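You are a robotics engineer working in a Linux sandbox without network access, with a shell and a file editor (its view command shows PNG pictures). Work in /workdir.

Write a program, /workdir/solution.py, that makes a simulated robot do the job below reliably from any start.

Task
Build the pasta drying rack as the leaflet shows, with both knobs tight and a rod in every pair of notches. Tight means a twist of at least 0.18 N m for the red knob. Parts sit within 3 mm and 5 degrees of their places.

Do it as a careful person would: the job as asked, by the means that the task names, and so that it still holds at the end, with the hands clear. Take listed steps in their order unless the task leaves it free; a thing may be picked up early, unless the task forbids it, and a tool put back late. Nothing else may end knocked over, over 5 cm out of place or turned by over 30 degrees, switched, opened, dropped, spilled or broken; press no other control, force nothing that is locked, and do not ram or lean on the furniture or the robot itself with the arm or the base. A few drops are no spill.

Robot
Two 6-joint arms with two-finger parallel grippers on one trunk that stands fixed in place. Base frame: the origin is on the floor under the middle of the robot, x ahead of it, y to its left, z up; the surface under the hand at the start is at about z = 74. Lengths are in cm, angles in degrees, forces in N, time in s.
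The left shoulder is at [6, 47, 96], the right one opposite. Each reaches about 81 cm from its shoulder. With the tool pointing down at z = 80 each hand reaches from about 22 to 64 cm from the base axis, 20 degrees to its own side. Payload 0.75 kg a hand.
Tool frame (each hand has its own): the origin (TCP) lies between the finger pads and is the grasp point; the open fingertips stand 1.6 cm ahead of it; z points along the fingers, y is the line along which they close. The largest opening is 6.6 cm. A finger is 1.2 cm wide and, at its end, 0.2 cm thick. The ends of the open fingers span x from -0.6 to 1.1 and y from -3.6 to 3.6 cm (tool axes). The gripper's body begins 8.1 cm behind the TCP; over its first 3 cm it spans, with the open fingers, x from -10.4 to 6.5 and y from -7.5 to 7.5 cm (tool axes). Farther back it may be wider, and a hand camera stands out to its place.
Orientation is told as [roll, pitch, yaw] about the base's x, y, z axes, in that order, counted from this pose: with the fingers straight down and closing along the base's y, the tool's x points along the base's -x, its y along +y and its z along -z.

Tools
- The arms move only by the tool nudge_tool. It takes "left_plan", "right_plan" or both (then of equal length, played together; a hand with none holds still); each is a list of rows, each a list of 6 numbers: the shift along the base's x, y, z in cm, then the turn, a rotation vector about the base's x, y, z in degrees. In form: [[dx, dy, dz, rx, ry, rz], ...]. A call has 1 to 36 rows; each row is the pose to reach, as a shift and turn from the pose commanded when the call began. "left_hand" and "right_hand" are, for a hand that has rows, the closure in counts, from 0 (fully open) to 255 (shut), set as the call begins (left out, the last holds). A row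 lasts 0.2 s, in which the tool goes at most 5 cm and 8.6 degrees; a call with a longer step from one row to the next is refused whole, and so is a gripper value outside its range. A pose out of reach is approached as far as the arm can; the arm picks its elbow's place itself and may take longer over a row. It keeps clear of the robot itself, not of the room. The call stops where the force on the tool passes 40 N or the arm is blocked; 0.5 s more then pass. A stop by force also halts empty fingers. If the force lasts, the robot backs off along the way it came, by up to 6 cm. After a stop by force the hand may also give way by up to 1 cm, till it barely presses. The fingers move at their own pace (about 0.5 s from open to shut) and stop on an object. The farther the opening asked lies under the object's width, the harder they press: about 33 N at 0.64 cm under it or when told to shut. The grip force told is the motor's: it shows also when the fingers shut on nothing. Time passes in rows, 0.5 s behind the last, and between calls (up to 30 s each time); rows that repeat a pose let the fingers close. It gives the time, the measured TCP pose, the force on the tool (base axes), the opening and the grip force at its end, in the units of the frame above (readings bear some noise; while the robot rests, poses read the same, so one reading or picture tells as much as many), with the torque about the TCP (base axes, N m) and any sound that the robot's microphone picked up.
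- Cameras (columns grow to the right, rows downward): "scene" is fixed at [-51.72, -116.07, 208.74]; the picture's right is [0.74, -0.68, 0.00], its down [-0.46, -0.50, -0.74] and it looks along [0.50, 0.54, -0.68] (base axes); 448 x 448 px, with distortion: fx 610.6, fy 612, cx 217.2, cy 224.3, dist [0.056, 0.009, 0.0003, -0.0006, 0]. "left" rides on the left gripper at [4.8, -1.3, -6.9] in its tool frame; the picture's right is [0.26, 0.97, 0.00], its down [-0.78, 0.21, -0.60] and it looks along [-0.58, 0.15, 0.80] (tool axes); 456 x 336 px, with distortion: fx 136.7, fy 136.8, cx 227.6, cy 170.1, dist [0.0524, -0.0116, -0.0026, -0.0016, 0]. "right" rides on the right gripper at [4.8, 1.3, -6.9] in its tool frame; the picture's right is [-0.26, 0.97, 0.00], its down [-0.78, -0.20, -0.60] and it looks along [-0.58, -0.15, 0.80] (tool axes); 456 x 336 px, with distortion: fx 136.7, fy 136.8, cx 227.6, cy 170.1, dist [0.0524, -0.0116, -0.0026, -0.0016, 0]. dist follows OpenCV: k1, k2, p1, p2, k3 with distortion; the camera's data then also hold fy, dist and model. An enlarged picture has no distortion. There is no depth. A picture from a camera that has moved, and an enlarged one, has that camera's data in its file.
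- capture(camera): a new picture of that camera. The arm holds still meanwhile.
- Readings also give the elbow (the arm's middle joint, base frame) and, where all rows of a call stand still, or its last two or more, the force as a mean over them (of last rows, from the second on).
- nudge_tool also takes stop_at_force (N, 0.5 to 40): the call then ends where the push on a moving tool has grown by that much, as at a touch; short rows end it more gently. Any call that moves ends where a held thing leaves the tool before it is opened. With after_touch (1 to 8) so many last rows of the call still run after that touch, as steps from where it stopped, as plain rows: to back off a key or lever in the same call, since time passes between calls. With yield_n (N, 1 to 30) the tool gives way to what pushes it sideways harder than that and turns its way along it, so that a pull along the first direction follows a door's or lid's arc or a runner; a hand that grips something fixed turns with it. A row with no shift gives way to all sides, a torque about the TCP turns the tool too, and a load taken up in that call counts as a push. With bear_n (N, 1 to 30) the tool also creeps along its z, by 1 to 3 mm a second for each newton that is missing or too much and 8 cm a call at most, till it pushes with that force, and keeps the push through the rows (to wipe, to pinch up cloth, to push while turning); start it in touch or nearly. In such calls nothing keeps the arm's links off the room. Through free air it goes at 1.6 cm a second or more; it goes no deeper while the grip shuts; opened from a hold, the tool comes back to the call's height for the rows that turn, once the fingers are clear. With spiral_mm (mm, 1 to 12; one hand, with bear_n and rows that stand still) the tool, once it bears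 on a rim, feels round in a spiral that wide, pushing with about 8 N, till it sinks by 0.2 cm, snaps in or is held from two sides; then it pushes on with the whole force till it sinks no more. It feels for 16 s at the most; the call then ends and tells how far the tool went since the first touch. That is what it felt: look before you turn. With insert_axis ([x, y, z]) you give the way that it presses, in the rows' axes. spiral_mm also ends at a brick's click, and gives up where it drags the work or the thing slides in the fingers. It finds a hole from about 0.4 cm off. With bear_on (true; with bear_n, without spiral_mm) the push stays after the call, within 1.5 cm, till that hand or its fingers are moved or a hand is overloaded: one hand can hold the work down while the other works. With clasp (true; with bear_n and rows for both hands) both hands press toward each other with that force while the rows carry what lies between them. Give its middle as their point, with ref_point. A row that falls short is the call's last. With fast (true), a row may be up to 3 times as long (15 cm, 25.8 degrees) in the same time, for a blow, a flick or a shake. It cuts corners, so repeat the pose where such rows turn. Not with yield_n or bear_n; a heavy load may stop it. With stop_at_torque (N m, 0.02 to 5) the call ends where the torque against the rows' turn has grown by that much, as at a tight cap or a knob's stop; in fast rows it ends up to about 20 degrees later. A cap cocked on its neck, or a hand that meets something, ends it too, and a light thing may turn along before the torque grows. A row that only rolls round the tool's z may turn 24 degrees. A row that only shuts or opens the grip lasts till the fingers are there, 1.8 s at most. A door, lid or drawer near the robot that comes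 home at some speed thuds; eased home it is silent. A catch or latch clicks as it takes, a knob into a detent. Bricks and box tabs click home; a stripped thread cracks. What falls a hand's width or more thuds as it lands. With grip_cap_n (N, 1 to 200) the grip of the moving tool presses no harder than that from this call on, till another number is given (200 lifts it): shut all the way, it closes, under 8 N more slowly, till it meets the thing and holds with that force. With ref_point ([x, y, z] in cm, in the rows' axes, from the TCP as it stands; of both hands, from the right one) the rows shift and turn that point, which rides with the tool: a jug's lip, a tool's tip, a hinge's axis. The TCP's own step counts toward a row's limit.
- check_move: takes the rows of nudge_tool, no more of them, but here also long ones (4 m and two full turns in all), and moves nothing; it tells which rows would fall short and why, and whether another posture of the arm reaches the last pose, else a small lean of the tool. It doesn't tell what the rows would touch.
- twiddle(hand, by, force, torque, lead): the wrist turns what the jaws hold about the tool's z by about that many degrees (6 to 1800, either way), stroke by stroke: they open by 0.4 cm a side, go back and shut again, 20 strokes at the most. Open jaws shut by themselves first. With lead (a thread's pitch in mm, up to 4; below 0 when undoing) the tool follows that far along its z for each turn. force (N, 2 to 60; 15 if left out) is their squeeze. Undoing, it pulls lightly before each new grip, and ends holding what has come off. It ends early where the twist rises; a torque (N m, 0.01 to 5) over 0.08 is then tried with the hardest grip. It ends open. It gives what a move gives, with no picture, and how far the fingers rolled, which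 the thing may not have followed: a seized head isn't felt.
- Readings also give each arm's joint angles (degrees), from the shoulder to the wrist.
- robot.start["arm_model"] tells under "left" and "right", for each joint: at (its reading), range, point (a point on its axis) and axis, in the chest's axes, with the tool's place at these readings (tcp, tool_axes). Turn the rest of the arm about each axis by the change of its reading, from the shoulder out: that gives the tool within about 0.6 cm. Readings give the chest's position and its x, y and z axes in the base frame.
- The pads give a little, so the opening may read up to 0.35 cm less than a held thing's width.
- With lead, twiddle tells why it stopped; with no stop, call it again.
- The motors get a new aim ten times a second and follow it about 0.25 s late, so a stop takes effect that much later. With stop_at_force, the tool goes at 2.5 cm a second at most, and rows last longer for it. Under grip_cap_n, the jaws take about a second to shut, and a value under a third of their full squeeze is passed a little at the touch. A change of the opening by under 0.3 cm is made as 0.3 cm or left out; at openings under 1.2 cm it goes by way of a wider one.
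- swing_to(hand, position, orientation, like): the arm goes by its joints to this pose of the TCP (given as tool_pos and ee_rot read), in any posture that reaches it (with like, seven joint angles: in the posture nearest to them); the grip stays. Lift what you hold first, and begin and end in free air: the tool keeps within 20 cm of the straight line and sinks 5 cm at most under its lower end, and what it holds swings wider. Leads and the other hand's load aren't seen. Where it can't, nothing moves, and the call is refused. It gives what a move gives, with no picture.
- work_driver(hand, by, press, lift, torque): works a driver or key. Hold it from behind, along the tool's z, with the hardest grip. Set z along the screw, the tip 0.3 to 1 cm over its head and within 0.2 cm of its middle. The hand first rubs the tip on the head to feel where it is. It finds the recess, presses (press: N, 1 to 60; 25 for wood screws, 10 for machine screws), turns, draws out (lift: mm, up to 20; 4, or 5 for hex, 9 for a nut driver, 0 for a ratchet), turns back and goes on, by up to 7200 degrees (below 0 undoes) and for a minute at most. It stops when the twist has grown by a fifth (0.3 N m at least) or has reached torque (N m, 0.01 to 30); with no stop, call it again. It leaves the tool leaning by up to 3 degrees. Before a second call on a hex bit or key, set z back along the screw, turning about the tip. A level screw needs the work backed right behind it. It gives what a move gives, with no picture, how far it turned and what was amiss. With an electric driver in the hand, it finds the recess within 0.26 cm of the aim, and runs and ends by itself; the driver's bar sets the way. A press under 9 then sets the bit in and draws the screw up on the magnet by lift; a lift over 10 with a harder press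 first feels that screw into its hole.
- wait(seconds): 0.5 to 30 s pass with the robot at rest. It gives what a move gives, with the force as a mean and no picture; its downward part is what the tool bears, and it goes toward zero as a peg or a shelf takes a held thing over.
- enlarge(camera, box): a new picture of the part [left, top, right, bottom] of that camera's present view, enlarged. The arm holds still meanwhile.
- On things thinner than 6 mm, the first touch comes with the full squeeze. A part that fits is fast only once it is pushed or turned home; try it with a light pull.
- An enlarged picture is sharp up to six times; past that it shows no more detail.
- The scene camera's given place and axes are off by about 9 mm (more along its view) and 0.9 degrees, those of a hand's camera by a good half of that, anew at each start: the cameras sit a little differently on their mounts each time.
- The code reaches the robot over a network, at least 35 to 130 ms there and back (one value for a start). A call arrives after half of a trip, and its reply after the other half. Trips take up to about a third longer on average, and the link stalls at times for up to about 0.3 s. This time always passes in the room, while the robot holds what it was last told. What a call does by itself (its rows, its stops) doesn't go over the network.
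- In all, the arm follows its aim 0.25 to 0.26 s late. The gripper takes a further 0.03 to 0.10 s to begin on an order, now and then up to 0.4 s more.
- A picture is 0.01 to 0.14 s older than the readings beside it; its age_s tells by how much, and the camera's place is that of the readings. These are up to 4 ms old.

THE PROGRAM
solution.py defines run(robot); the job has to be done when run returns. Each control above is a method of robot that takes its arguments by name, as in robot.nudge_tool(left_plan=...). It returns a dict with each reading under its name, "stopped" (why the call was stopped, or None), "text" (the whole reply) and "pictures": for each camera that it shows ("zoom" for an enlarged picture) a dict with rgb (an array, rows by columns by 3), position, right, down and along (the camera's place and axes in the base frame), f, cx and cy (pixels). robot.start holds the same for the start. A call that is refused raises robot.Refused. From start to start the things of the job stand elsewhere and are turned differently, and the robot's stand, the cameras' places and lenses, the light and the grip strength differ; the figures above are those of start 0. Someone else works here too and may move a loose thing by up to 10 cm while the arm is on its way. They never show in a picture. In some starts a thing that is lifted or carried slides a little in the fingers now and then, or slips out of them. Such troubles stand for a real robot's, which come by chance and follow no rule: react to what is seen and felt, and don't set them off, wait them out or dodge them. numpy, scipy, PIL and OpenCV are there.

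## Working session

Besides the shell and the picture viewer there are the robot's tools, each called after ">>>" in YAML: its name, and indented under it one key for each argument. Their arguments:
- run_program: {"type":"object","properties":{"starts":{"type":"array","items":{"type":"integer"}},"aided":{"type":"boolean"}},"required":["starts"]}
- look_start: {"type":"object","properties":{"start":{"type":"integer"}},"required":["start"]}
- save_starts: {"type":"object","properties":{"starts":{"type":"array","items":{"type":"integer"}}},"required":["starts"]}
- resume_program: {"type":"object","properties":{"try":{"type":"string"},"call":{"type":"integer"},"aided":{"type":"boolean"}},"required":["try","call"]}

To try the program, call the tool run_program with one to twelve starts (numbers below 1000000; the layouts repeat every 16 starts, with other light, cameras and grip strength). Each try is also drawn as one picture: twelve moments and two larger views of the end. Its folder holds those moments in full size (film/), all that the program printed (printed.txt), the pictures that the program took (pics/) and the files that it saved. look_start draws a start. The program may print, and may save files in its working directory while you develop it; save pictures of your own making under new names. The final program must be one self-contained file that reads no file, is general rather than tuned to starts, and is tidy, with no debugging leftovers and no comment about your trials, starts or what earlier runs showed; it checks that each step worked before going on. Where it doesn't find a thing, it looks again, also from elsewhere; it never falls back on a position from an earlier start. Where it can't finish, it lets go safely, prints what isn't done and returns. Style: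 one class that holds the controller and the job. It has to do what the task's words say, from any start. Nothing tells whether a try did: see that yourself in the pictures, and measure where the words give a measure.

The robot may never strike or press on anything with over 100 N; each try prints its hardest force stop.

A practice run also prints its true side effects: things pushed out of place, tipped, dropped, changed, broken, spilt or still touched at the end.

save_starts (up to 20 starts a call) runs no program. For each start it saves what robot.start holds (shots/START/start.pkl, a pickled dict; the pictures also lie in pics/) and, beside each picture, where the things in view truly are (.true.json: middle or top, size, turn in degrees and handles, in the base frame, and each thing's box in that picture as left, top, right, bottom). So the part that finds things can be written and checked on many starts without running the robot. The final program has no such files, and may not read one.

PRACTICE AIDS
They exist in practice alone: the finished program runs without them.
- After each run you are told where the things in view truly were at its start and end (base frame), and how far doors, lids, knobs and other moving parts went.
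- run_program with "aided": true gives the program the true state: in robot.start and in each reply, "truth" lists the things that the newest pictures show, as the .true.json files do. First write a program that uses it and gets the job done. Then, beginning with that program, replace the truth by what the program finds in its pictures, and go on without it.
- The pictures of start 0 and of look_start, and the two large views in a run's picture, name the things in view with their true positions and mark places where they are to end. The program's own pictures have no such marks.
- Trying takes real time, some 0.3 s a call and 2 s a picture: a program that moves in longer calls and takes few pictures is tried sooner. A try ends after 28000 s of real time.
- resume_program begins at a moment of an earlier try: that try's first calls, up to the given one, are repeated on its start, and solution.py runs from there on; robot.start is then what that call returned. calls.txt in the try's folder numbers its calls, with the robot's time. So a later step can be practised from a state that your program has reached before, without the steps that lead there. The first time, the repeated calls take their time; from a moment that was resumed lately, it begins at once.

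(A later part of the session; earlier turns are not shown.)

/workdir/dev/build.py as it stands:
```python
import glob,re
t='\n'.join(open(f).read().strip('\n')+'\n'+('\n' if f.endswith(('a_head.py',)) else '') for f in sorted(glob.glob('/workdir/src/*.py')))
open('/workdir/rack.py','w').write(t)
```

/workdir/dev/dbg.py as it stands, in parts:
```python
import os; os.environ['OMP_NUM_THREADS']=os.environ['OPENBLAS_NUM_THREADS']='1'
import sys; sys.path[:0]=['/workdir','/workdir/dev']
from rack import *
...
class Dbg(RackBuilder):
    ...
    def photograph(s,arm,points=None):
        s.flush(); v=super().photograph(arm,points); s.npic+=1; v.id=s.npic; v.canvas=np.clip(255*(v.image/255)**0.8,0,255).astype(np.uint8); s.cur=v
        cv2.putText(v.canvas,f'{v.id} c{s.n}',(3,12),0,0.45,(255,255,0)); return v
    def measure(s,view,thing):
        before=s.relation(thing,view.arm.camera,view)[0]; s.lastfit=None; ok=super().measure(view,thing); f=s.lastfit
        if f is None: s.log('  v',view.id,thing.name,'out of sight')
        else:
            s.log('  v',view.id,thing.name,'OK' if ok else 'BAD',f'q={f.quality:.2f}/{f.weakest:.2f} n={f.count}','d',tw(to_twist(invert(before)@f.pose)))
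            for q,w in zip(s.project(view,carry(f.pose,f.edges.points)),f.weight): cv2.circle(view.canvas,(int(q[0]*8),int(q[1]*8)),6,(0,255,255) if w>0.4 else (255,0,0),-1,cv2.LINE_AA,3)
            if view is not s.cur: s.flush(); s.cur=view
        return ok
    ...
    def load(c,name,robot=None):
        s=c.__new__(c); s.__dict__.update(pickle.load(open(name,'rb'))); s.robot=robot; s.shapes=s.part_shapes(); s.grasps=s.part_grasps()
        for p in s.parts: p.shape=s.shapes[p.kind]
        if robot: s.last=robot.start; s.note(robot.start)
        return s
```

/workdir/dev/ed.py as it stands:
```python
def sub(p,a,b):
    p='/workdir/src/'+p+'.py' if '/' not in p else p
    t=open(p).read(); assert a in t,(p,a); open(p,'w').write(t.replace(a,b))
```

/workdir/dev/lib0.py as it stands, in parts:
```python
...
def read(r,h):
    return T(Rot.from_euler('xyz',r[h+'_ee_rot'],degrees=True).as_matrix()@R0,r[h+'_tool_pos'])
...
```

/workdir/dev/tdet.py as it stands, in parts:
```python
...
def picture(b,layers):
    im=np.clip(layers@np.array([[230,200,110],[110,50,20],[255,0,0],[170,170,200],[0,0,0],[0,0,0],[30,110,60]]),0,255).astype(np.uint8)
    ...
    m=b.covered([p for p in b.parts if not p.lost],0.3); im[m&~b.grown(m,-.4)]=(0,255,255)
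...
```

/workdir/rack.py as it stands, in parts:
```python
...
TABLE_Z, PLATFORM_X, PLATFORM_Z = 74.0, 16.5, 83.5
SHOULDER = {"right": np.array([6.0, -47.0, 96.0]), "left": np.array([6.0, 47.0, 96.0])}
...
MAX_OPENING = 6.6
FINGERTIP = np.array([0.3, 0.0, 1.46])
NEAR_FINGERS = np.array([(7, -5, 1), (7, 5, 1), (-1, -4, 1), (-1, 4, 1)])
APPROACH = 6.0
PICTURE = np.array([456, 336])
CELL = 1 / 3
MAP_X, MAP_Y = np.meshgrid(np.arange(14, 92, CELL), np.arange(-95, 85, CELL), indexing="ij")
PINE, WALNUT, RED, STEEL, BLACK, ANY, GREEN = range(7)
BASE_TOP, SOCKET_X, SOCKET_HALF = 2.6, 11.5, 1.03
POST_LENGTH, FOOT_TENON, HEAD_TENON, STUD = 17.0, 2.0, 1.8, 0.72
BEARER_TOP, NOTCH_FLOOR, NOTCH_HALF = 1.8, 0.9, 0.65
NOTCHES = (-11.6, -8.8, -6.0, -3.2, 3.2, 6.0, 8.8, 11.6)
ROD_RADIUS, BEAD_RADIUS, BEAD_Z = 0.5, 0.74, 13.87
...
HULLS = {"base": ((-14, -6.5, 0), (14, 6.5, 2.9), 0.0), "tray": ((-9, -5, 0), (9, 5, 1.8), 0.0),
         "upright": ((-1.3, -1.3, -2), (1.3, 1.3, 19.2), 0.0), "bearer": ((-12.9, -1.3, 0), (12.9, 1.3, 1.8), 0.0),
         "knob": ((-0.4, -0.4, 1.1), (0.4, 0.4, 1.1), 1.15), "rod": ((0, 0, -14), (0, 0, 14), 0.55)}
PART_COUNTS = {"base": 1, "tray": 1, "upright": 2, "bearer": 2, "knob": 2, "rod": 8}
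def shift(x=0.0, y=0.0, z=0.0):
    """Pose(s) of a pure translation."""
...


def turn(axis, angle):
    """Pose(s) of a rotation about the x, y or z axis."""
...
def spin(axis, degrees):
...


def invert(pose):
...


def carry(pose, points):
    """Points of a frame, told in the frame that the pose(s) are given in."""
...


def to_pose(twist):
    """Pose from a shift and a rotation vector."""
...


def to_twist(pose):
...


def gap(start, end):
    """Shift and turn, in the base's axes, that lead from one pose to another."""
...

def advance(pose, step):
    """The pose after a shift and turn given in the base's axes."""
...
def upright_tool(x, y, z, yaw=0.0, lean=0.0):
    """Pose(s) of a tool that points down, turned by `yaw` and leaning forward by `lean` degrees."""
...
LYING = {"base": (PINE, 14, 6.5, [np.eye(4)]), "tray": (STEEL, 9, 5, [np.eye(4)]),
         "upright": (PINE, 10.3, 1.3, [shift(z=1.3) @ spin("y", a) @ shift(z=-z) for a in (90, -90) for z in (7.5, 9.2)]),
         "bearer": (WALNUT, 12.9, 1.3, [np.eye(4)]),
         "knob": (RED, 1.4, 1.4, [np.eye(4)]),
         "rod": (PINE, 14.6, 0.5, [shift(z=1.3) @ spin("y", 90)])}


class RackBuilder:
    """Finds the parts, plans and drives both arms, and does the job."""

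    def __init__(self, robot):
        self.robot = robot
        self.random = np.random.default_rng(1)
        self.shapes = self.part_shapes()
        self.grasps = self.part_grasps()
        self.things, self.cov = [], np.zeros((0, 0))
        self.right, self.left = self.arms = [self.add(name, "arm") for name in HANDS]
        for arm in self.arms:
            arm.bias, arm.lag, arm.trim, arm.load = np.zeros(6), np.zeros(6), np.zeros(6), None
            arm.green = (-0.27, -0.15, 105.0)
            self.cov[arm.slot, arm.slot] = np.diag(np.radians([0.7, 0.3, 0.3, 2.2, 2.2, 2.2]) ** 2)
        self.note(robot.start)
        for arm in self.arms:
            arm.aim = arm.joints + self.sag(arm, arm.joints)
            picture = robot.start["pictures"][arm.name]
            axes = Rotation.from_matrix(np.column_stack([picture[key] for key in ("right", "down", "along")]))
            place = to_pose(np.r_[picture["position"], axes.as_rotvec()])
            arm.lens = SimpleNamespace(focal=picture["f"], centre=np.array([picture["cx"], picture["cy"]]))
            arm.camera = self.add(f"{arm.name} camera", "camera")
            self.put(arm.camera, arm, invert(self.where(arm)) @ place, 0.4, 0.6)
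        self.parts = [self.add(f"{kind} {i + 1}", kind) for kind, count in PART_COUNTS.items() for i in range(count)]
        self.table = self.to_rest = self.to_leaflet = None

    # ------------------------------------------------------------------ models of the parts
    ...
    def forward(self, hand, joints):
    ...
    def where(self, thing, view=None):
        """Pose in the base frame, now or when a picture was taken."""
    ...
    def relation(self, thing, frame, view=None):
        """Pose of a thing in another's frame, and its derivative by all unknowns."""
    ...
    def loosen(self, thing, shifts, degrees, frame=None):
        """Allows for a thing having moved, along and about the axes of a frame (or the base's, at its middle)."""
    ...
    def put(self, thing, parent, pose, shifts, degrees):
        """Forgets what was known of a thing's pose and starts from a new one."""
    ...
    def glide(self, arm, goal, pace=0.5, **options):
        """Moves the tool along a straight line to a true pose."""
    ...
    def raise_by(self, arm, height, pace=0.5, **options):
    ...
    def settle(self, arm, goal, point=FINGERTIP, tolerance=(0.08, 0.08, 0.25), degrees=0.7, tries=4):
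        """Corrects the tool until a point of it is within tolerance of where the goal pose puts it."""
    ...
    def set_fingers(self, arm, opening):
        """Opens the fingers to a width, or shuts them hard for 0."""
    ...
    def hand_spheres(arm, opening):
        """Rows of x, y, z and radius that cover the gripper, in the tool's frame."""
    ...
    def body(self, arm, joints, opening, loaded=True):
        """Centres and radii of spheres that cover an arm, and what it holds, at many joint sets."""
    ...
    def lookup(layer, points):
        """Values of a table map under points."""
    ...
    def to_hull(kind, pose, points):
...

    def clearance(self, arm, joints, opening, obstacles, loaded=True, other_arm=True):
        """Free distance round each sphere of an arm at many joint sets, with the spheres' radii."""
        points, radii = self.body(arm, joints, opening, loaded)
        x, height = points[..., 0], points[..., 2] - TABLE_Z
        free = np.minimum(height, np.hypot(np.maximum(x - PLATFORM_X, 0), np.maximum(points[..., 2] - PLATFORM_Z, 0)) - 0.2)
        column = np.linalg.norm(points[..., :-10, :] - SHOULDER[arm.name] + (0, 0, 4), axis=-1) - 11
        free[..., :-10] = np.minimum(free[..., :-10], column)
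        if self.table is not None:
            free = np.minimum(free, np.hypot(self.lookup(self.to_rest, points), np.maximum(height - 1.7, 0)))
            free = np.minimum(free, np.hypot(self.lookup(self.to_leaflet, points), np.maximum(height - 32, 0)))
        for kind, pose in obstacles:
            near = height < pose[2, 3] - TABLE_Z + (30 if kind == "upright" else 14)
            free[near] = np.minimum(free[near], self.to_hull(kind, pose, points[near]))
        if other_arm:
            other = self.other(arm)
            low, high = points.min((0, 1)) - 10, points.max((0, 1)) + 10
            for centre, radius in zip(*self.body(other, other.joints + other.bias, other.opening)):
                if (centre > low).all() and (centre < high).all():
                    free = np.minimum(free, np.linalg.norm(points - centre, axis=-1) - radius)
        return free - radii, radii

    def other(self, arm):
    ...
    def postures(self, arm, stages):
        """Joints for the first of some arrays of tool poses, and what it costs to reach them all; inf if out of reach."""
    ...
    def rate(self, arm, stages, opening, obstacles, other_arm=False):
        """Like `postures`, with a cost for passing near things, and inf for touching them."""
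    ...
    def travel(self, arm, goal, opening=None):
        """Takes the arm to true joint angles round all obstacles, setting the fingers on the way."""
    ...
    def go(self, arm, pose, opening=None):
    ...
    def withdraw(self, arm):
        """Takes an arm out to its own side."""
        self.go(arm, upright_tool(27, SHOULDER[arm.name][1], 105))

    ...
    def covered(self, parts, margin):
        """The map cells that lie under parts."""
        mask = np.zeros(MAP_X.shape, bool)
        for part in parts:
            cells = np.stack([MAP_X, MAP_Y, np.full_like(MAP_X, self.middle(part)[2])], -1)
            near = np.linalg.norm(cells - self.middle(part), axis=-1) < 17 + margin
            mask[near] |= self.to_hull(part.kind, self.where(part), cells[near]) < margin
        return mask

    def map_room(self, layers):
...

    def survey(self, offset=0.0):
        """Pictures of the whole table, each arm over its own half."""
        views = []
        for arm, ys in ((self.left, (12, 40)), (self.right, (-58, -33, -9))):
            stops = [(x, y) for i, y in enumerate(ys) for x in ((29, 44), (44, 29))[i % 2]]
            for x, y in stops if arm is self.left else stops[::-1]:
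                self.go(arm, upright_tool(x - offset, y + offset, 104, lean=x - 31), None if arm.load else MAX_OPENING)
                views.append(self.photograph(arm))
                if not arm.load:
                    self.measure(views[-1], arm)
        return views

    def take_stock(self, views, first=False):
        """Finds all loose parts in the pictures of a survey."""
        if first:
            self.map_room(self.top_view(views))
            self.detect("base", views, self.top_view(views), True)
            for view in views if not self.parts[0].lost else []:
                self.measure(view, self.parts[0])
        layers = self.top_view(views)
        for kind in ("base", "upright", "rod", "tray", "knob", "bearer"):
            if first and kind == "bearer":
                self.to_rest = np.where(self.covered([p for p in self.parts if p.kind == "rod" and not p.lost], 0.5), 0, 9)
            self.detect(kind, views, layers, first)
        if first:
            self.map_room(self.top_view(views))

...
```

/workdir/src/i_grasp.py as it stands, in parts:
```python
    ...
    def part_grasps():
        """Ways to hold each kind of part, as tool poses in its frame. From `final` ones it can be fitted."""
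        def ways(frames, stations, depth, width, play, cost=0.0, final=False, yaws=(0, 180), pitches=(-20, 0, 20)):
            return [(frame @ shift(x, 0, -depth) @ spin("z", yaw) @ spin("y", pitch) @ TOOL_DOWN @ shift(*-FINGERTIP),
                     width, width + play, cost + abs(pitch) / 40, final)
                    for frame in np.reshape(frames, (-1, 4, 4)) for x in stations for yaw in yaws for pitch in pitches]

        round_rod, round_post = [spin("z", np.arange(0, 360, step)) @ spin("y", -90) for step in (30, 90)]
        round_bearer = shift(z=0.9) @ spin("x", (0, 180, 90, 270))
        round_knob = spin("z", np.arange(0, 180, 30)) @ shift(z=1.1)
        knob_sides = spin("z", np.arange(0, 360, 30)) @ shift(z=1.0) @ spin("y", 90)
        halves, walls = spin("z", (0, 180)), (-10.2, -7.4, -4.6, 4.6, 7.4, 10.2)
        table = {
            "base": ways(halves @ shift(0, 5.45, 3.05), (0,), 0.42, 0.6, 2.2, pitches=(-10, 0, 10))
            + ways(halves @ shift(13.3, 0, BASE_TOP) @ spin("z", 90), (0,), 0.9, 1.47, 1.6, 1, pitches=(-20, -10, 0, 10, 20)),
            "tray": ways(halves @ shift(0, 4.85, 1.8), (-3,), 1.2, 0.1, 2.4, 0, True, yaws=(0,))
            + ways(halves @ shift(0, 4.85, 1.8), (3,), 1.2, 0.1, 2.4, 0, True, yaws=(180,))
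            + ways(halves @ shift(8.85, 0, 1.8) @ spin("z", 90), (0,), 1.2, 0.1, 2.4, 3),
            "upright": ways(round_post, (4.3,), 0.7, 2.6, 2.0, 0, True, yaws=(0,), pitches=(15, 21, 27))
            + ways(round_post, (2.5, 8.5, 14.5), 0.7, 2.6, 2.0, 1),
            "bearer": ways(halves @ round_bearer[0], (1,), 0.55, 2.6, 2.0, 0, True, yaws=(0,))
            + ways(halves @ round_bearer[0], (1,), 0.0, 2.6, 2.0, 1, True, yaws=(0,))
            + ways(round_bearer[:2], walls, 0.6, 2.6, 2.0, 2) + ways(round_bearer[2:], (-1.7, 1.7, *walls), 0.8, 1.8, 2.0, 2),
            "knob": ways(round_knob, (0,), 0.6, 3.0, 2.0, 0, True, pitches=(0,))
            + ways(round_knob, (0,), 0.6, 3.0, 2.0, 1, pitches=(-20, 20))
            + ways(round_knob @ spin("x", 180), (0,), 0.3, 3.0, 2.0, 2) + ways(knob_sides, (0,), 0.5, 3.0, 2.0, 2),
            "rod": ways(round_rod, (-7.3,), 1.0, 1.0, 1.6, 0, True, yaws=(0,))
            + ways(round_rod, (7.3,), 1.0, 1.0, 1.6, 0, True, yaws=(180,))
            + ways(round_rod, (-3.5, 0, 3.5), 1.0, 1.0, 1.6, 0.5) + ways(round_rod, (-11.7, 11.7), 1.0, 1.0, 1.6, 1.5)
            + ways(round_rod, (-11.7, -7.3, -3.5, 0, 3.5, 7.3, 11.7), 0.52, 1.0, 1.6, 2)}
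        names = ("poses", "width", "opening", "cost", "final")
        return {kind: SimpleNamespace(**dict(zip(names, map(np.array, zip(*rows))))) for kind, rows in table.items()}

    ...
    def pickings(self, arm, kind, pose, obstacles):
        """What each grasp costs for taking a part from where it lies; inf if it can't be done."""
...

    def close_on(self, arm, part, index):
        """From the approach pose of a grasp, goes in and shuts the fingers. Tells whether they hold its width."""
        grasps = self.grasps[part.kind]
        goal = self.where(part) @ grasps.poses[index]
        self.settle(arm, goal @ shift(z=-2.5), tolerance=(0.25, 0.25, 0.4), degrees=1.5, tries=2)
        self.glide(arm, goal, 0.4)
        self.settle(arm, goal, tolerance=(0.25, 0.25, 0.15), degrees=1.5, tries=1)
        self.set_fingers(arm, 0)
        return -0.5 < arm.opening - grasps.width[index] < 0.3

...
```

View /workdir/pics/m1.png

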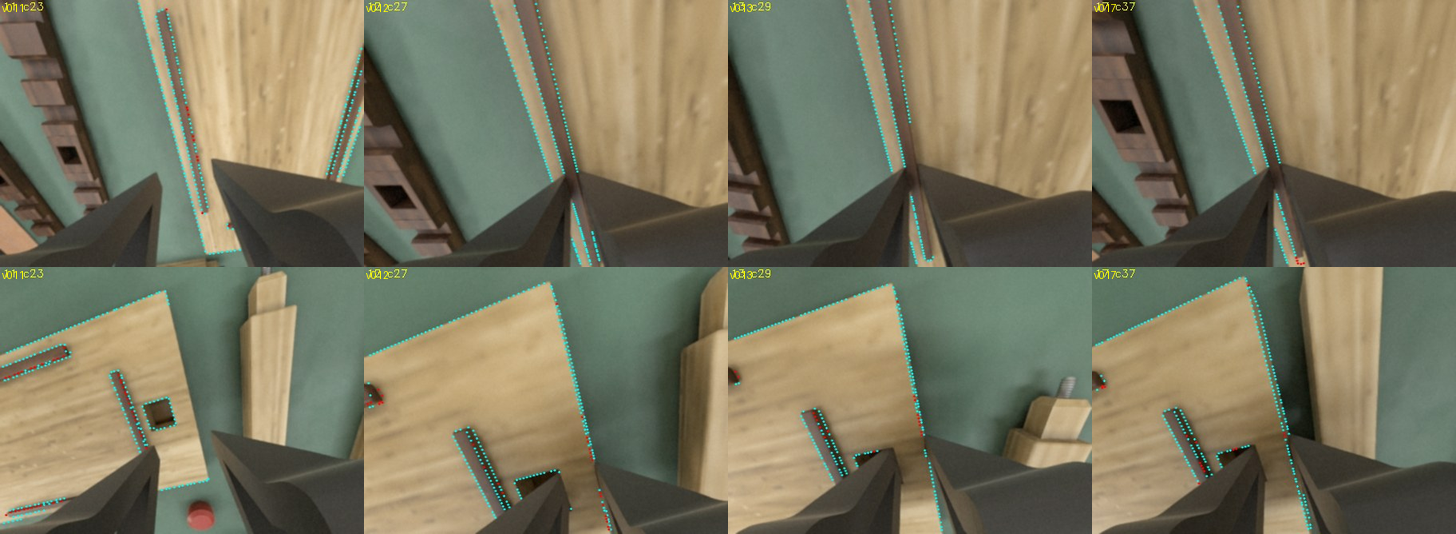

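```bash
cd /workdir
python3 - <<'E'
import sys; sys.path.insert(0,'dev')
from ed import sub
t=open('src/i_grasp.py').read()
t=t[:t.index("    def close_on(")]
t=t.replace("""            + ways(round_rod, (-3.5, 0, 3.5), 1.0, 1.0, 1.6, 0.5) + ways(round_rod, (-11.7, 11.7), 1.0, 1.0, 1.6, 1.5)
            + ways(round_rod, (-11.7, -7.3, -3.5, 0, 3.5, 7.3, 11.7), 0.52, 1.0, 1.6, 2)}""","XXX")
a=t.index('            "rod": ways('); b=t.index("        names = ")
t=t[:a]+'''            "rod": ways(round_rod, (-7.3,), 1.0, 1.0, 1.6, 0, True, yaws=(0,))
            + ways(round_rod, (-7.3,), 0.52, 1.0, 1.6, 2, True, yaws=(0,))
            + ways(round_rod, (-3.5, 0), 1.0, 1.0, 1.6, 1) + ways(round_rod, (-11.7,), 1.0, 1.0, 1.6, 1.5)
            + ways(round_rod, (-11.7, -3.5, 0), 0.52, 1.0, 1.6, 3)}
'''+t[b:]
t=t.replace('''        round_rod, round_post = [spin("z", np.arange(0, 360, step)) @ spin("y", -90) for step in (30, 90)]
''','''        round_rod, round_post = SYMMETRY["rod"] @ spin("y", -90), SYMMETRY["upright"] @ spin("y", -90)
''')
t=t.replace('''ways(halves @ shift(0, 4.85, 1.8), (-3,), 1.2, 0.1, 2.4, 0, True, yaws=(0,))
            + ways(halves @ shift(0, 4.85, 1.8), (3,), 1.2, 0.1, 2.4, 0, True, yaws=(180,))''','''ways(halves @ shift(0, (4.85, -4.85), 1.8)[:, None], (-3,), 1.2, 0.1, 2.4, 0, True, yaws=(0,))''')
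t+='''    def placings(self, arm, kind, target, holds, obstacles):
        """For each hold: cost, approach joints and symmetry of the best way to put a part at a target."""
        poses = (target @ SYMMETRY[kind] @ holds[:, None]).reshape(-1, 4, 4)
        cost, joints = np.full(len(poses), np.inf), np.zeros((len(poses), 6))
        index = np.flatnonzero(poses[:, 2, 2] < -0.15)
        poses = poses[index]
        stages, cost[index] = self.rate(arm, [shift(z=4) @ poses, poses, poses @ shift(z=-APPROACH)],
                                        self.grasps[kind].width.max() + RELEASE, obstacles)
        cost[index] += 3 * (1 + poses[:, 2, 2]) + 0.3 * np.abs(stages[0, :, 5])
        joints[index] = stages[0]
        best = cost.reshape(len(holds), -1).argmin(1)
        flat = best + len(SYMMETRY[kind]) * np.arange(len(holds))
        return cost[flat], joints[flat], SYMMETRY[kind][best]

    def meeting(self, giver, kind, hold, wanted):
        """Plans a handover to a grasp of finite `wanted` cost: the giver's joints and the grasp, or None."""
        taker, grasps = self.other(giver), self.grasps[kind]
        ours, theirs = [self.hand_spheres(arm, grasps.opening.max()) for arm in (giver, taker)]
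        index = self.random.permutation(np.flatnonzero(np.isfinite(wanted)))[:150]
        holds = invert(hold) @ grasps.poses[index]
        room = np.min([np.linalg.norm(carry(shift(z=a) @ holds @ shift(z=-b), theirs[:, :3])[:, :, None] - ours[:, :3], axis=-1)
                       - theirs[:, 3:] - ours[:, 3] for a, b in ((0, 0), (3, 0), (0, 3), (0, 6))], (0, 2, 3))
        price = wanted[index] + 4 * np.exp(-room.clip(0))
        keep = [i for i in np.argsort(price) if room[i] > 0.35][:40]
        if not keep:
            return None
        side = np.sign(SHOULDER[giver.name][1])
        x, y, z, yaw, lean, roll = self.random.uniform((26, -8, 90, -10, 0, -180), (42, 20, 108, 120, 100, 180), (900, 6)).T
        poses = upright_tool(x, side * y, z, -side * yaw, lean) @ spin("z", roll)
        joints, cost = self.postures(giver, [poses, poses @ shift(z=-APPROACH)])
        cost += 0.4 * np.abs(joints[0, :, 5]) + (z - 90) / 20
        best = np.argsort(cost)[:200]
        goals = (poses[best, None] @ holds[keep]).reshape(-1, 4, 4)
        answers, extra = self.postures(taker, [goals @ shift(z=-APPROACH), goals])
        total = (cost[best, None] + price[keep]).ravel() + extra + 0.4 * np.abs(answers[0, :, 5])
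        obstacles = self.obstacles()
        for choice in np.argsort(total)[:min(150, np.isfinite(total).sum())]:
            give, take = joints[:, best[choice // len(keep)]], answers[:, choice]
            centre = self.forward(giver.name, give[0]) @ invert(hold)
            ends = carry(centre, np.linspace(*HULLS[kind][:2], 12))
            (a, a_radii), (b, b_radii) = self.body(giver, give[0], 3, False), self.body(taker, take[1], 3, False)
            apart = np.linalg.norm(a[:, None] - b, axis=-1) - a_radii[:, None] - b_radii
            free = [self.clearance(arm, q, 3, obstacles, False, False)[0].min() for arm, q in ((giver, give), (taker, take))]
            free += [self.room(ends, obstacles).min() - 3, apart[-10:].min(), apart[:, -10:].min()]
            if min(free) > 2.5:
                return give[0], index[keep[choice % len(keep)]]
        return None

    def close_on(self, arm, part, index):
        """Goes to a part, finds it anew and shuts the fingers on it by one of its grasps."""
        grasps = self.grasps[part.kind]
        goal = self.where(part) @ grasps.poses[index]
        self.travel(arm, self.postures(arm, [goal[None] @ shift(z=-APPROACH), goal[None]])[0][0, 0], grasps.opening[index])
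        for back in (APPROACH, 2.5 + (grasps.width[index] > 1.5)):
            self.settle(arm, goal @ shift(z=-back), tolerance=(0.3, 0.3, 0.8), degrees=2, tries=2)
            self.loosen(part, (0.2, 0.2, 0.1 * (part.kind == "rod") + 0.01), (0.1, 0.1, 1))
            if not self.measure(self.photograph(arm), part):
                self.mislay(part, "is not where it was")
            goal = self.where(part) @ grasps.poses[index]
        self.glide(arm, goal, 0.4)
        self.settle(arm, goal, tolerance=(0.3, 0.3, 0.15), degrees=2, tries=1)
        self.set_fingers(arm, 0)
        if not -0.5 < arm.opening - grasps.width[index] < 0.35:
            self.set_fingers(arm, grasps.opening[index])
            self.glide(arm, goal @ shift(z=-APPROACH))
            self.mislay(part, "could not be gripped")

    def mislay(self, part, reason):
        """Gives up on a part's pose; a part in a hand is measured there instead."""
        if part.parent not in self.arms:
            part.lost = True
        raise RuntimeError(f"{part.name} {reason}")

    def take_up(self, arm, part, index):
        """Notes that a part now rides in a hand, centred between the fingers."""
        hold, nominal = self.relation(arm, part)[0], self.grasps[part.kind].poses[index]
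        miss = to_twist(invert(nominal) @ hold) * (1, 0, 1, 0, 1, 0)
        self.put(part, arm, invert(nominal @ to_pose(miss)), 0.01, 0.01)
        self.loosen(part, (0.25, 0.06, 0.25), (3, 3, 1.5), self.where(arm))
        arm.load, arm.grasp = part, index

    def in_hand(self, arm, others=()):
        """Measures the load in the fingers, allowing for some slip, and other things in the same picture."""
        part, view = arm.load, self.photograph(arm)
        for slip in (0.3, 2, 6):
            self.loosen(part, np.array((0.15, 0.02, 0.15)) * slip, np.array((1, 2, 0.4)) * slip, self.where(arm))
            if self.measure(view, part):
                return [self.measure(view, thing) for thing in others]
        raise RuntimeError(f"{part.name} does not show in the {arm.name} hand")

    def pick(self, arm, part, index):
        self.withdraw(self.other(arm))
        self.close_on(arm, part, index)
        self.take_up(arm, part, index)
        self.raise_by(arm, 6)
        self.in_hand(arm)

    def hand_over(self, giver, joints, index):
        part, taker = giver.load, self.other(giver)
        self.withdraw(taker)
        self.travel(giver, joints)
        self.in_hand(giver)
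        self.close_on(taker, part, index)
        self.take_up(taker, part, index)
        self.release(giver, 2.0)
        self.withdraw(giver)
        self.in_hand(taker)

    def release(self, arm, play=RELEASE):
        """Opens the fingers a little and draws them back."""
        arm.load = None
        self.set_fingers(arm, arm.opening + play)
        self.glide(arm, self.where(arm) @ shift(z=-APPROACH))

    # ------------------------------------------------------------------ bringing parts to where they are needed

    def lying_poses(self, part):
        """How a held part can be laid on the table, with the tool pointing down as far as may be."""
        flat = (LYING[part.kind][3][0] @ SYMMETRY[part.kind])
        return flat[np.argmin((flat @ invert(part.pose))[:, 2, 2])]

    def parking_place(self, arm, site):
        """Where an arm can lay its load so that the right hand can take it for fitting: pose and joints, or None."""
        part = arm.load
        _, half_length, half_width, lying = LYING[part.kind]
        obstacles = self.obstacles()
        taken = self.covered([p for p in self.parts if not p.lost and p.parent not in self.arms], 0) | self.reserved
        taken |= ~self.table | (self.to_rest == 0) | (self.to_leaflet < 3)
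        room = cv2.distanceTransform((~taken).astype(np.uint8), cv2.DIST_L2, 5) * CELL
        x, y, yaw = np.mgrid[22:66:2, -80:20:2, 0:360:20 if half_length > 2 else 360].reshape(3, -1)
        spots = shift(x, y, TABLE_Z) @ spin("z", yaw)
        footprint = np.array([(a, b, 0) for a in np.linspace(-1, 1, 11) for b in (-1, 0, 1)]) * (half_length, half_width, 0)
        free = self.lookup(room, carry(spots, footprint)).min(1)
        distance = np.hypot(x - SHOULDER["right"][0], y - SHOULDER["right"][1])
        cost = 12 * np.exp(-free / 3) + np.abs(distance - 40) / 6 + np.hypot(*(spots[:, :2, 3] - self.middle(part)[:2]).T) / 30
        poses = spots @ self.lying_poses(part)
        cost += self.postures(arm, [poses @ invert(part.pose)])[1]
        cost[(free < 2.2) | ((poses @ invert(part.pose))[:, 2, 2] > -0.6)] = np.inf
        later = obstacles + self.rack_obstacles(site, part.kind)
        for choice in np.argsort(cost)[:min(120, np.isfinite(cost).sum()):2]:
            pose = poses[choice]
            price, joints, symmetry = self.placings(arm, part.kind, pose, invert(part.pose)[None], obstacles)
            if price[0] < 8 and self.pickings(self.right, part.kind, pose, later)[self.grasps[part.kind].final].min() < 5:
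                return pose @ symmetry[0], joints[0]
        return None

    def lay_down(self, arm, pose, joints):
        part = arm.load
        self.withdraw(self.other(arm))
        self.travel(arm, joints)
        self.in_hand(arm)
        self.glide(arm, shift(z=0.8) @ pose @ invert(part.pose), 0.4)
        self.glide(arm, shift(z=-0.1) @ pose @ invert(part.pose), 0.3, free=False)
        self.put(part, None, advance(pose, gap(pose, self.where(part)) * (1, 1, 0, 0, 0, 1)), (0.3, 0.3, 0.01), (0.03, 0.03, 2))
        self.release(arm, 2.0)
        self.measure(self.photograph(arm), part)

    def fetch(self, part, wanted, site):
        """Gets a part into the right hand by a grasp of finite `wanted` cost, regrasping if need be."""
        grasps = self.grasps[part.kind]
        for _ in range(7):
            holder = part.parent if part.parent in self.arms else None
            if holder is self.right and np.isfinite(wanted[holder.grasp]):
                return
            if holder is None:
                self.pick(*self.best_pick(part, wanted))
                continue
            plan = holder is self.left and self.meeting(holder, part.kind, invert(part.pose), wanted)
            place = not plan and part.kind != "rod" and self.parking_place(holder, site)
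            if place:
                self.lay_down(holder, *place)
                continue
            for _ in range(0 if plan else 8):
                plan = self.meeting(holder, part.kind, invert(part.pose), grasps.cost + 6 * self.random.random(len(wanted)))
                if plan and (holder is self.left or self.meeting(self.left, part.kind, grasps.poses[plan[1]], wanted)):
                    break
            if not plan:
                break
            self.hand_over(holder, *plan)
        raise RuntimeError(f"{part.name} could not be brought into the right hand")

    def best_pick(self, part, wanted):
        """The arm, part and grasp with which to start fetching a part."""
        self.level(part)
        right, left = [self.pickings(arm, part.kind, self.where(part), self.obstacles(part)) for arm in self.arms]
        if np.isfinite(right + wanted).any():
            return self.right, part, np.argmin(right + wanted)
        if part.kind == "rod" or not np.isfinite(right).any():
            for index in np.argsort(left)[:min(12, np.isfinite(left).sum())]:
                if self.meeting(self.left, part.kind, self.grasps[part.kind].poses[index], wanted):
                    return self.left, part, index
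        if not np.isfinite([right, left]).any():
            self.mislay(part, "is out of reach")
        return (self.right, part, right.argmin()) if np.isfinite(right).any() else (self.left, part, left.argmin())
'''
open('src/i_grasp.py','w').write(t)
sub('a_head','''NEAR_FINGERS = np.array([(7, -5, 1), (7, 5, 1), (-1, -4, 1), (-1, 4, 1)])
APPROACH = 6.0
''','APPROACH, RELEASE = 6.0, 1.1\n')
sub('a_head','''         "rod": (PINE, 14.6, 0.5, [shift(z=1.3) @ spin("y", 90)])}
''','''         "rod": (PINE, 14.6, 0.5, [shift(z=1.3) @ spin("y", 90)])}
SYMMETRY = {kind: spin("z", np.arange(0, 360, step))
            for kind, step in dict(base=180, tray=180, upright=90, bearer=180, knob=30, rod=30).items()}
SYMMETRY["rod"] = np.vstack([SYMMETRY["rod"], spin("x", 180) @ SYMMETRY["rod"]])
''')
sub('g_plan','''    def clearance(self, arm, joints, opening, obstacles, loaded=True, other_arm=True):
        """Free distance round each sphere of an arm at many joint sets, with the spheres' radii."""
        points, radii = self.body(arm, joints, opening, loaded)
        x, height''','''    def room(self, points, obstacles):
        """Distance of points from the table, the robot's platform and all that stands on the table."""
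        x, height''')
sub('g_plan','''        column = np.linalg.norm(points[..., :-10, :] - SHOULDER[arm.name] + (0, 0, 4), axis=-1) - 11
        free[..., :-10] = np.minimum(free[..., :-10], column)
''','')
sub('g_plan','''            near = height < pose[2, 3] - TABLE_Z + (30 if kind == "upright" else 14)
            free[near] = np.minimum(free[near], self.to_hull(kind, pose, points[near]))
''','''            near = height < pose[2, 3] - TABLE_Z + 12 + 19 * abs(pose[2, 2]) * (kind in ("upright", "rod"))
            free[near] = np.minimum(free[near], self.to_hull(kind, pose, points[near]))
        return free

    def clearance(self, arm, joints, opening, obstacles, loaded=True, other_arm=True):
        """Free distance round each sphere of an arm at many joint sets, with the spheres' radii."""
        points, radii = self.body(arm, joints, opening, loaded)
        free = self.room(points, obstacles)
        column = np.linalg.norm(points[..., :-10, :] - SHOULDER[arm.name] + (0, 0, 4), axis=-1) - 11
        free[..., :-10] = np.minimum(free[..., :-10], column)
''')
sub('g_plan','''        self.go(arm, upright_tool(27, SHOULDER[arm.name][1], 105))''','''        pose = upright_tool(33, 0.9 * SHOULDER[arm.name][1] - 8 * (arm is self.right), 104)
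        if np.linalg.norm(gap(self.where(arm), pose)) > 2:
            self.go(arm, pose)''')
sub('b_init','''        self.table = self.to_rest = self.to_leaflet = None
''','''        self.base, self.seats = self.parts[0], self.rack_seats()
        self.table = self.to_rest = self.to_leaflet = None
        self.reserved = np.zeros(MAP_X.shape, bool)
''')
sub('h_survey','''        mask = np.zeros(MAP_X.shape, bool)
        for part in parts:
            cells = np.stack([MAP_X, MAP_Y, np.full_like(MAP_X, self.middle(part)[2])], -1)
            near = np.linalg.norm(cells - self.middle(part), axis=-1) < 17 + margin
            mask[near] |= self.to_hull(part.kind, self.where(part), cells[near]) < margin
        return mask
''','''        return self.under([(part.kind, self.where(part)) for part in parts], margin)

    def under(self, hulls, margin):
        mask = np.zeros(MAP_X.shape, bool)
        for kind, pose in hulls:
            middle = carry(pose, np.mean(HULLS[kind][:2], 0)[None])[0]
            cells = np.stack([MAP_X, MAP_Y, np.full_like(MAP_X, middle[2])], -1)
            near = np.hypot(MAP_X - middle[0], MAP_Y - middle[1]) < 17 + margin
            mask[near] |= self.to_hull(kind, pose, cells[near]) <= margin
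        return mask
''')
sub('h_survey','''self.parts[0].lost else []:
                self.measure(view, self.parts[0])''','''self.base.lost else []:
                self.measure(view, self.base)''')
E
cat > src/j_site.py <<'E'
    # ------------------------------------------------------------------ the rack's site

    def rack_seats(self):
        """The places of the parts on the base, in the leaflet's order, and the seats that each rests on."""
        def seat(kind, pose, *on):
            return SimpleNamespace(kind=kind, pose=pose, on=on or [ground], part=None)

        ground, top = SimpleNamespace(pose=np.eye(4), part=self.base), BASE_TOP + POST_LENGTH
        uprights = [seat("upright", shift(x, 0, BASE_TOP)) for x in (SOCKET_X, -SOCKET_X)]
        bearers = [seat("bearer", post.pose @ shift(z=POST_LENGTH) @ spin("z", 90), post) for post in uprights]
        knobs = [seat("knob", post.pose @ shift(z=POST_LENGTH + BEARER_TOP), post) for post in uprights]
        rods = [seat("rod", shift(0, y, top + NOTCH_FLOOR + ROD_RADIUS) @ spin("y", 90), *bearers) for y in NOTCHES]
        return [seat("tray", shift(z=BASE_TOP)), *uprights, *bearers, *knobs, *rods]

    def rack_obstacles(self, site, kind):
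        """The base at a site, and the parts that may stand on it by the time that a kind is fetched."""
        order = list(PART_COUNTS)
        return [("base", site)] + [(seat.kind, site @ seat.pose) for seat in self.seats
                                   if order.index(seat.kind) <= order.index(kind) and seat.kind != "rod"]

    def wanted(self, seat, target, obstacles):
        """What each grasp costs for fitting a part at a seat; inf if it won't do."""
        grasps = self.grasps[seat.kind]
        cost = np.full(len(grasps.cost), np.inf)
        cost[grasps.final] = self.placings(self.right, seat.kind, target, grasps.poses[grasps.final], obstacles)[0]
        return cost + grasps.cost

    def site_cost(self, site):
        """How awkward it is for the right arm to build the rack with the base at a site."""
        hulls = [("base", site)] + [(seat.kind, site @ seat.pose) for seat in self.seats]
        return sum(self.wanted(seat, hulls[i + 1][1], hulls[:min(i + 1, 8)]).min()
                   for i, seat in enumerate(self.seats) if seat.kind != "rod" or abs(seat.pose[1, 3]) > 11)

    @staticmethod
    def between(start, sites, shares):
        """Poses on the table at shares of the way from a start to one or more sites."""
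        shares = np.reshape(shares, (-1,) + (1,) * (sites.ndim - 2))
        x, y = [start[i, 3] + shares * (sites[..., i, 3] - start[i, 3]) for i in (0, 1)]
        angle = np.arctan2(sites[..., :2, 0] @ start[:2, 1], sites[..., :2, 0] @ start[:2, 0])
        return shift(x, y, TABLE_Z) @ turn("z", np.arctan2(start[1, 0], start[0, 0]) + shares * angle)

    def in_the_way(self, sites):
        """The loose parts, and for each of them the sites that the base can't slide to past it."""
        rim = np.array([(x, y, 1) for x in np.linspace(-14, 14, 13) for y in np.linspace(-6.5, 6.5, 6)])
        points = carry(self.between(self.where(self.base), sites, np.linspace(0, 1, 9)), rim)
        loose = [part for part in self.parts[1:] if not part.lost and not part.seat]
        edge = cv2.distanceTransform(self.table.astype(np.uint8), cv2.DIST_L2, 5) * CELL
        gaps = [self.to_hull(part.kind, self.where(part), points) for part in loose]
        gaps = np.array(gaps + [self.lookup(layer, points) for layer in (self.to_rest, self.to_leaflet, edge)]).min(-1)
        blocked = (gaps.min(1) < np.minimum(gaps[:, 0] - 0.4, 2)) | (gaps[:, -1] < 2.5)
        return loose, blocked[:-3], blocked[-3:].any(0)

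    def to_park(self, site):
        """The parts that lie in the base's way, or that could not be taken once the rack stands at a site."""
        loose, blocked, _ = self.in_the_way(site[None])
        return [part for part, blocks in zip(loose, blocked[:, 0]) if blocks or part.kind != "rod" and not np.isfinite(
            self.pickings(self.right, part.kind, self.where(part), self.rack_obstacles(site, part.kind))).any()]

    def choose_site(self):
        """A place for the base where the right hand can stand straight over both studs."""
        start = self.where(self.base)
        x, y, angle = np.mgrid[26:54:2, -56:0:2, -60:61:12].reshape(3, -1)
        sites = shift(x, y, TABLE_Z) @ turn("z", np.arctan2(start[1, 0], start[0, 0]) + np.radians(angle))
        sockets = carry(sites, np.array([(SOCKET_X, 0, 0), (-SOCKET_X, 0, 0)]))
        distance = np.linalg.norm((sockets - SHOULDER["right"])[..., :2], axis=-1)
        keep = (distance.max(1) < 51.5) & (distance.min(1) > 28)
        sites, effort = sites[keep], (np.hypot(x - start[0, 3], y - start[1, 3]) / 8 + np.abs(angle) / 25)[keep]
        loose, blocked, barred = self.in_the_way(sites)
        rough = effort + np.array([2.5 + 10 * (part.kind == "rod") for part in loose]) @ blocked + 1000 * barred
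        best = (np.inf, None)
        for i, choice in enumerate(np.argsort(rough)[:min(60, (~barred).sum())]):
            if i >= 12 and best[0] < np.inf:
                break
            cost = self.site_cost(sites[choice]) + rough[choice]
            if cost < best[0]:
                cost += 2.5 * (len(self.to_park(sites[choice])) - blocked[:, choice].sum())
                best = min(best, (cost, choice), key=lambda pair: pair[0])
        if best[1] is None:
            raise RuntimeError("there is no room for the rack within reach")
        return sites[best[1]]

    def park(self, part, site):
        wanted = np.where(self.grasps[part.kind].final, 0, 2.0)
        self.pick(*self.best_pick(part, wanted))
        place = self.parking_place(part.parent, site)
        if not place:
            raise RuntimeError(f"there is no room to lay {part.name} aside")
        self.lay_down(part.parent, *place)

    def slide_base(self, site):
        """Pinches a rail or a socket's wall and slides the base toward a site, as far as one grasp allows."""
        base, start, obstacles = self.base, self.where(self.base), self.obstacles(self.base)
        for share in (1, 0.7, 0.4):
            way = self.between(start, site, np.linspace(0, share, 4))
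            costs = np.array([np.max([self.pickings(arm, "base", pose, obstacles) for pose in way], 0) for arm in self.arms])
            if np.isfinite(costs).any():
                break
        else:
            raise RuntimeError("the base is out of reach")
        hand, index = np.unravel_index(costs.argmin(), costs.shape)
        arm = self.arms[hand]
        self.withdraw(self.other(arm))
        self.close_on(arm, base, index)
        level, way = self.where(arm), gap(start, way[-1])
        count = int(max(np.linalg.norm(way[:2]) / 4, abs(way[5]) / 0.18)) + 1

        def flat(pose, step):
            return advance(pose, step * (1, 1, 0, 0, 0, 1))

        for goal in self.between(start, site, share * np.r_[np.linspace(0, 1, count + 1)[1:], 1]):
            before = flat(level, gap(level, self.where(arm)))
            self.glide(arm, flat(base.pose, gap(base.pose, goal)) @ invert(base.pose) @ before, 0.35, free=False)
            base.pose = flat(level, gap(level, self.where(arm))) @ invert(before) @ base.pose
            self.loosen(base, (0.2, 0.2, 0.02), (0.1, 0.1, 5), shift(*before[:3, 3]))
            if arm.opening < 0.25 or not self.measure(self.photograph(arm), base):
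                break
        self.glide(arm, self.where(arm), free=False)
        self.release(arm)
        self.put(base, None, self.between(base.pose, base.pose, 0)[0], (0.8, 0.8, 0.01), (0.03, 0.03, 3))
        if not self.measure(self.look_over(arm, self.middle(base), 20), base):
            self.mislay(base, "is not where it was slid")

    def prepare_site(self):
        """Step 1: clears a site in the right arm's reach and slides the base there."""
        for _ in range(4):
            here = self.where(self.base)
            if self.site_cost(here) < SITE_LIMIT and not self.to_park(here):
                self.reserved = self.under(self.rack_obstacles(here, "tray"), 2)
                return
            site = here if self.site_cost(here) < SITE_LIMIT else self.choose_site()
            self.reserved = self.under([("base", pose) for pose in self.between(here, site, np.linspace(0, 1, 9))], 2)
            for part in self.to_park(site):
                self.park(part, site)
            if site is not here:
                self.slide_base(site)
        raise RuntimeError("the base could not be brought within reach")
E
python3 - <<'E'
import sys; sys.path.insert(0,'/workdir/dev')
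from ed import sub
sub('a_head',"APPROACH, RELEASE = 6.0, 1.1\n","APPROACH, RELEASE, SITE_LIMIT = 6.0, 1.1, 40\n")
sub('h_survey','''    def survey(self''','''    def look_over(self, arm, point, distance):
        """A picture of the surroundings of a point, from a free place above it."""
        yaw, lean, back = np.mgrid[-90:91:30, 0:61:15, 0:13:6].reshape(3, -1)
        heading = np.degrees(np.arctan2(*(point - SHOULDER[arm.name])[1::-1]))
        poses = upright_tool(*point, heading + yaw, lean) @ shift(-3, 0, -distance - back)
        joints, cost = self.rate(arm, [poses, poses @ shift(z=3)], MAX_OPENING, self.obstacles())
        self.withdraw(self.other(arm))
        self.travel(arm, joints[0, np.argmin(cost + lean / 20 + back / 4 + np.abs(yaw) / 90)], None if arm.load else MAX_OPENING)
        return self.photograph(arm)

    def survey(self''')
sub('/workdir/dev/dbg.py',"        for p in s.parts: p.shape","        if not hasattr(s,'seats'): s.base=s.parts[0]; s.seats=s.rack_seats(); s.reserved=np.zeros(MAP_X.shape,bool)\n        for p in s.parts: p.shape")
E
python3 dev/build.py; cd dev; cat > t2.py <<'E'
from dbg import *
for s in range(8):
    os.chdir(f'/workdir/runs/009_start{s}'); b=Dbg.load('stock.pkl'); t=time.time()
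    site=b.choose_site(); B=b.where(b.base); t=time.time()-t
    hulls = [("base", site)] + [(seat.kind, site @ seat.pose) for seat in b.seats]
    print(s,'%.1fs'%t,B[:2,3],site[:2,3],round(np.degrees(gap(B,site)[5])),round(b.site_cost(site),1),[p.name for p in b.to_park(site)],np.array([b.wanted(seat, hulls[i + 1][1], hulls[:min(i + 1, 8)]).min() for i,seat in enumerate(b.seats)]).round(1))
E
python3 t2.py
```

```text
0 3.6s [47.54 -9.22] [ 40. -16.] 24 10.0 ['upright 2', 'bearer 2'] [0.8 3.2 2.6 0.9 0.5 0.5 0.1 0.9 0.9 0.8 0.6 0.5 0.5 0.5 0.5]
1 3.2s [48.48 -7.84] [ 42. -22.] 12 10.7 ['upright 1', 'upright 2', 'bearer 1'] [0.8 3.3 3.2 0.9 0.5 0.6 0.1 0.9 0.8 0.5 0.4 0.4 0.4 0.4 0.4]
2 2.5s [58.71 -6.75] [ 52. -48.] -12 10.0 ['tray 1', 'upright 1', 'upright 2'] [0.8 3.2 2.5 0.9 0.5 0.6 0.1 0.9 0.9 0.8 0.6 0.5 0.5 0.4 0.4]
3 2.2s [ 57.73 -16.65] [ 42. -18.] 12 11.3 ['bearer 1', 'bearer 2'] [0.8 3.3 2.7 1.4 0.5 1.1 0.1 0.9 1.  0.6 0.5 0.4 0.4 0.4 0.4]
4 2.1s [ 44.71 -13.16] [ 46. -22.] 24 11.2 ['upright 2'] [0.8 3.2 2.5 1.2 1.  0.8 0.2 0.9 0.9 1.1 0.6 0.5 0.5 0.5 0.5]
5 2.3s [47.6  -9.63] [ 44. -24.] 12 10.0 ['upright 1', 'upright 2'] [0.8 3.2 2.8 0.8 0.5 0.5 0.1 0.9 0.9 0.6 0.5 0.5 0.4 0.4 0.4]
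6 2.3s [44.3   4.69] [ 38. -16.] 12 10.5 ['upright 1', 'upright 2', 'bearer 1'] [0.8 3.5 2.9 0.9 0.5 0.5 0.1 0.9 0.8 0.5 0.5 0.4 0.4 0.4 0.4]
7 2.2s [ 52.33 -20.99] [ 46. -26.] 24 9.8 ['upright 2', 'bearer 1'] [0.8 3.2 2.6 0.8 0.5 0.4 0.1 0.9 0.9 0.7 0.5 0.5 0.5 0.5 0.4]
```

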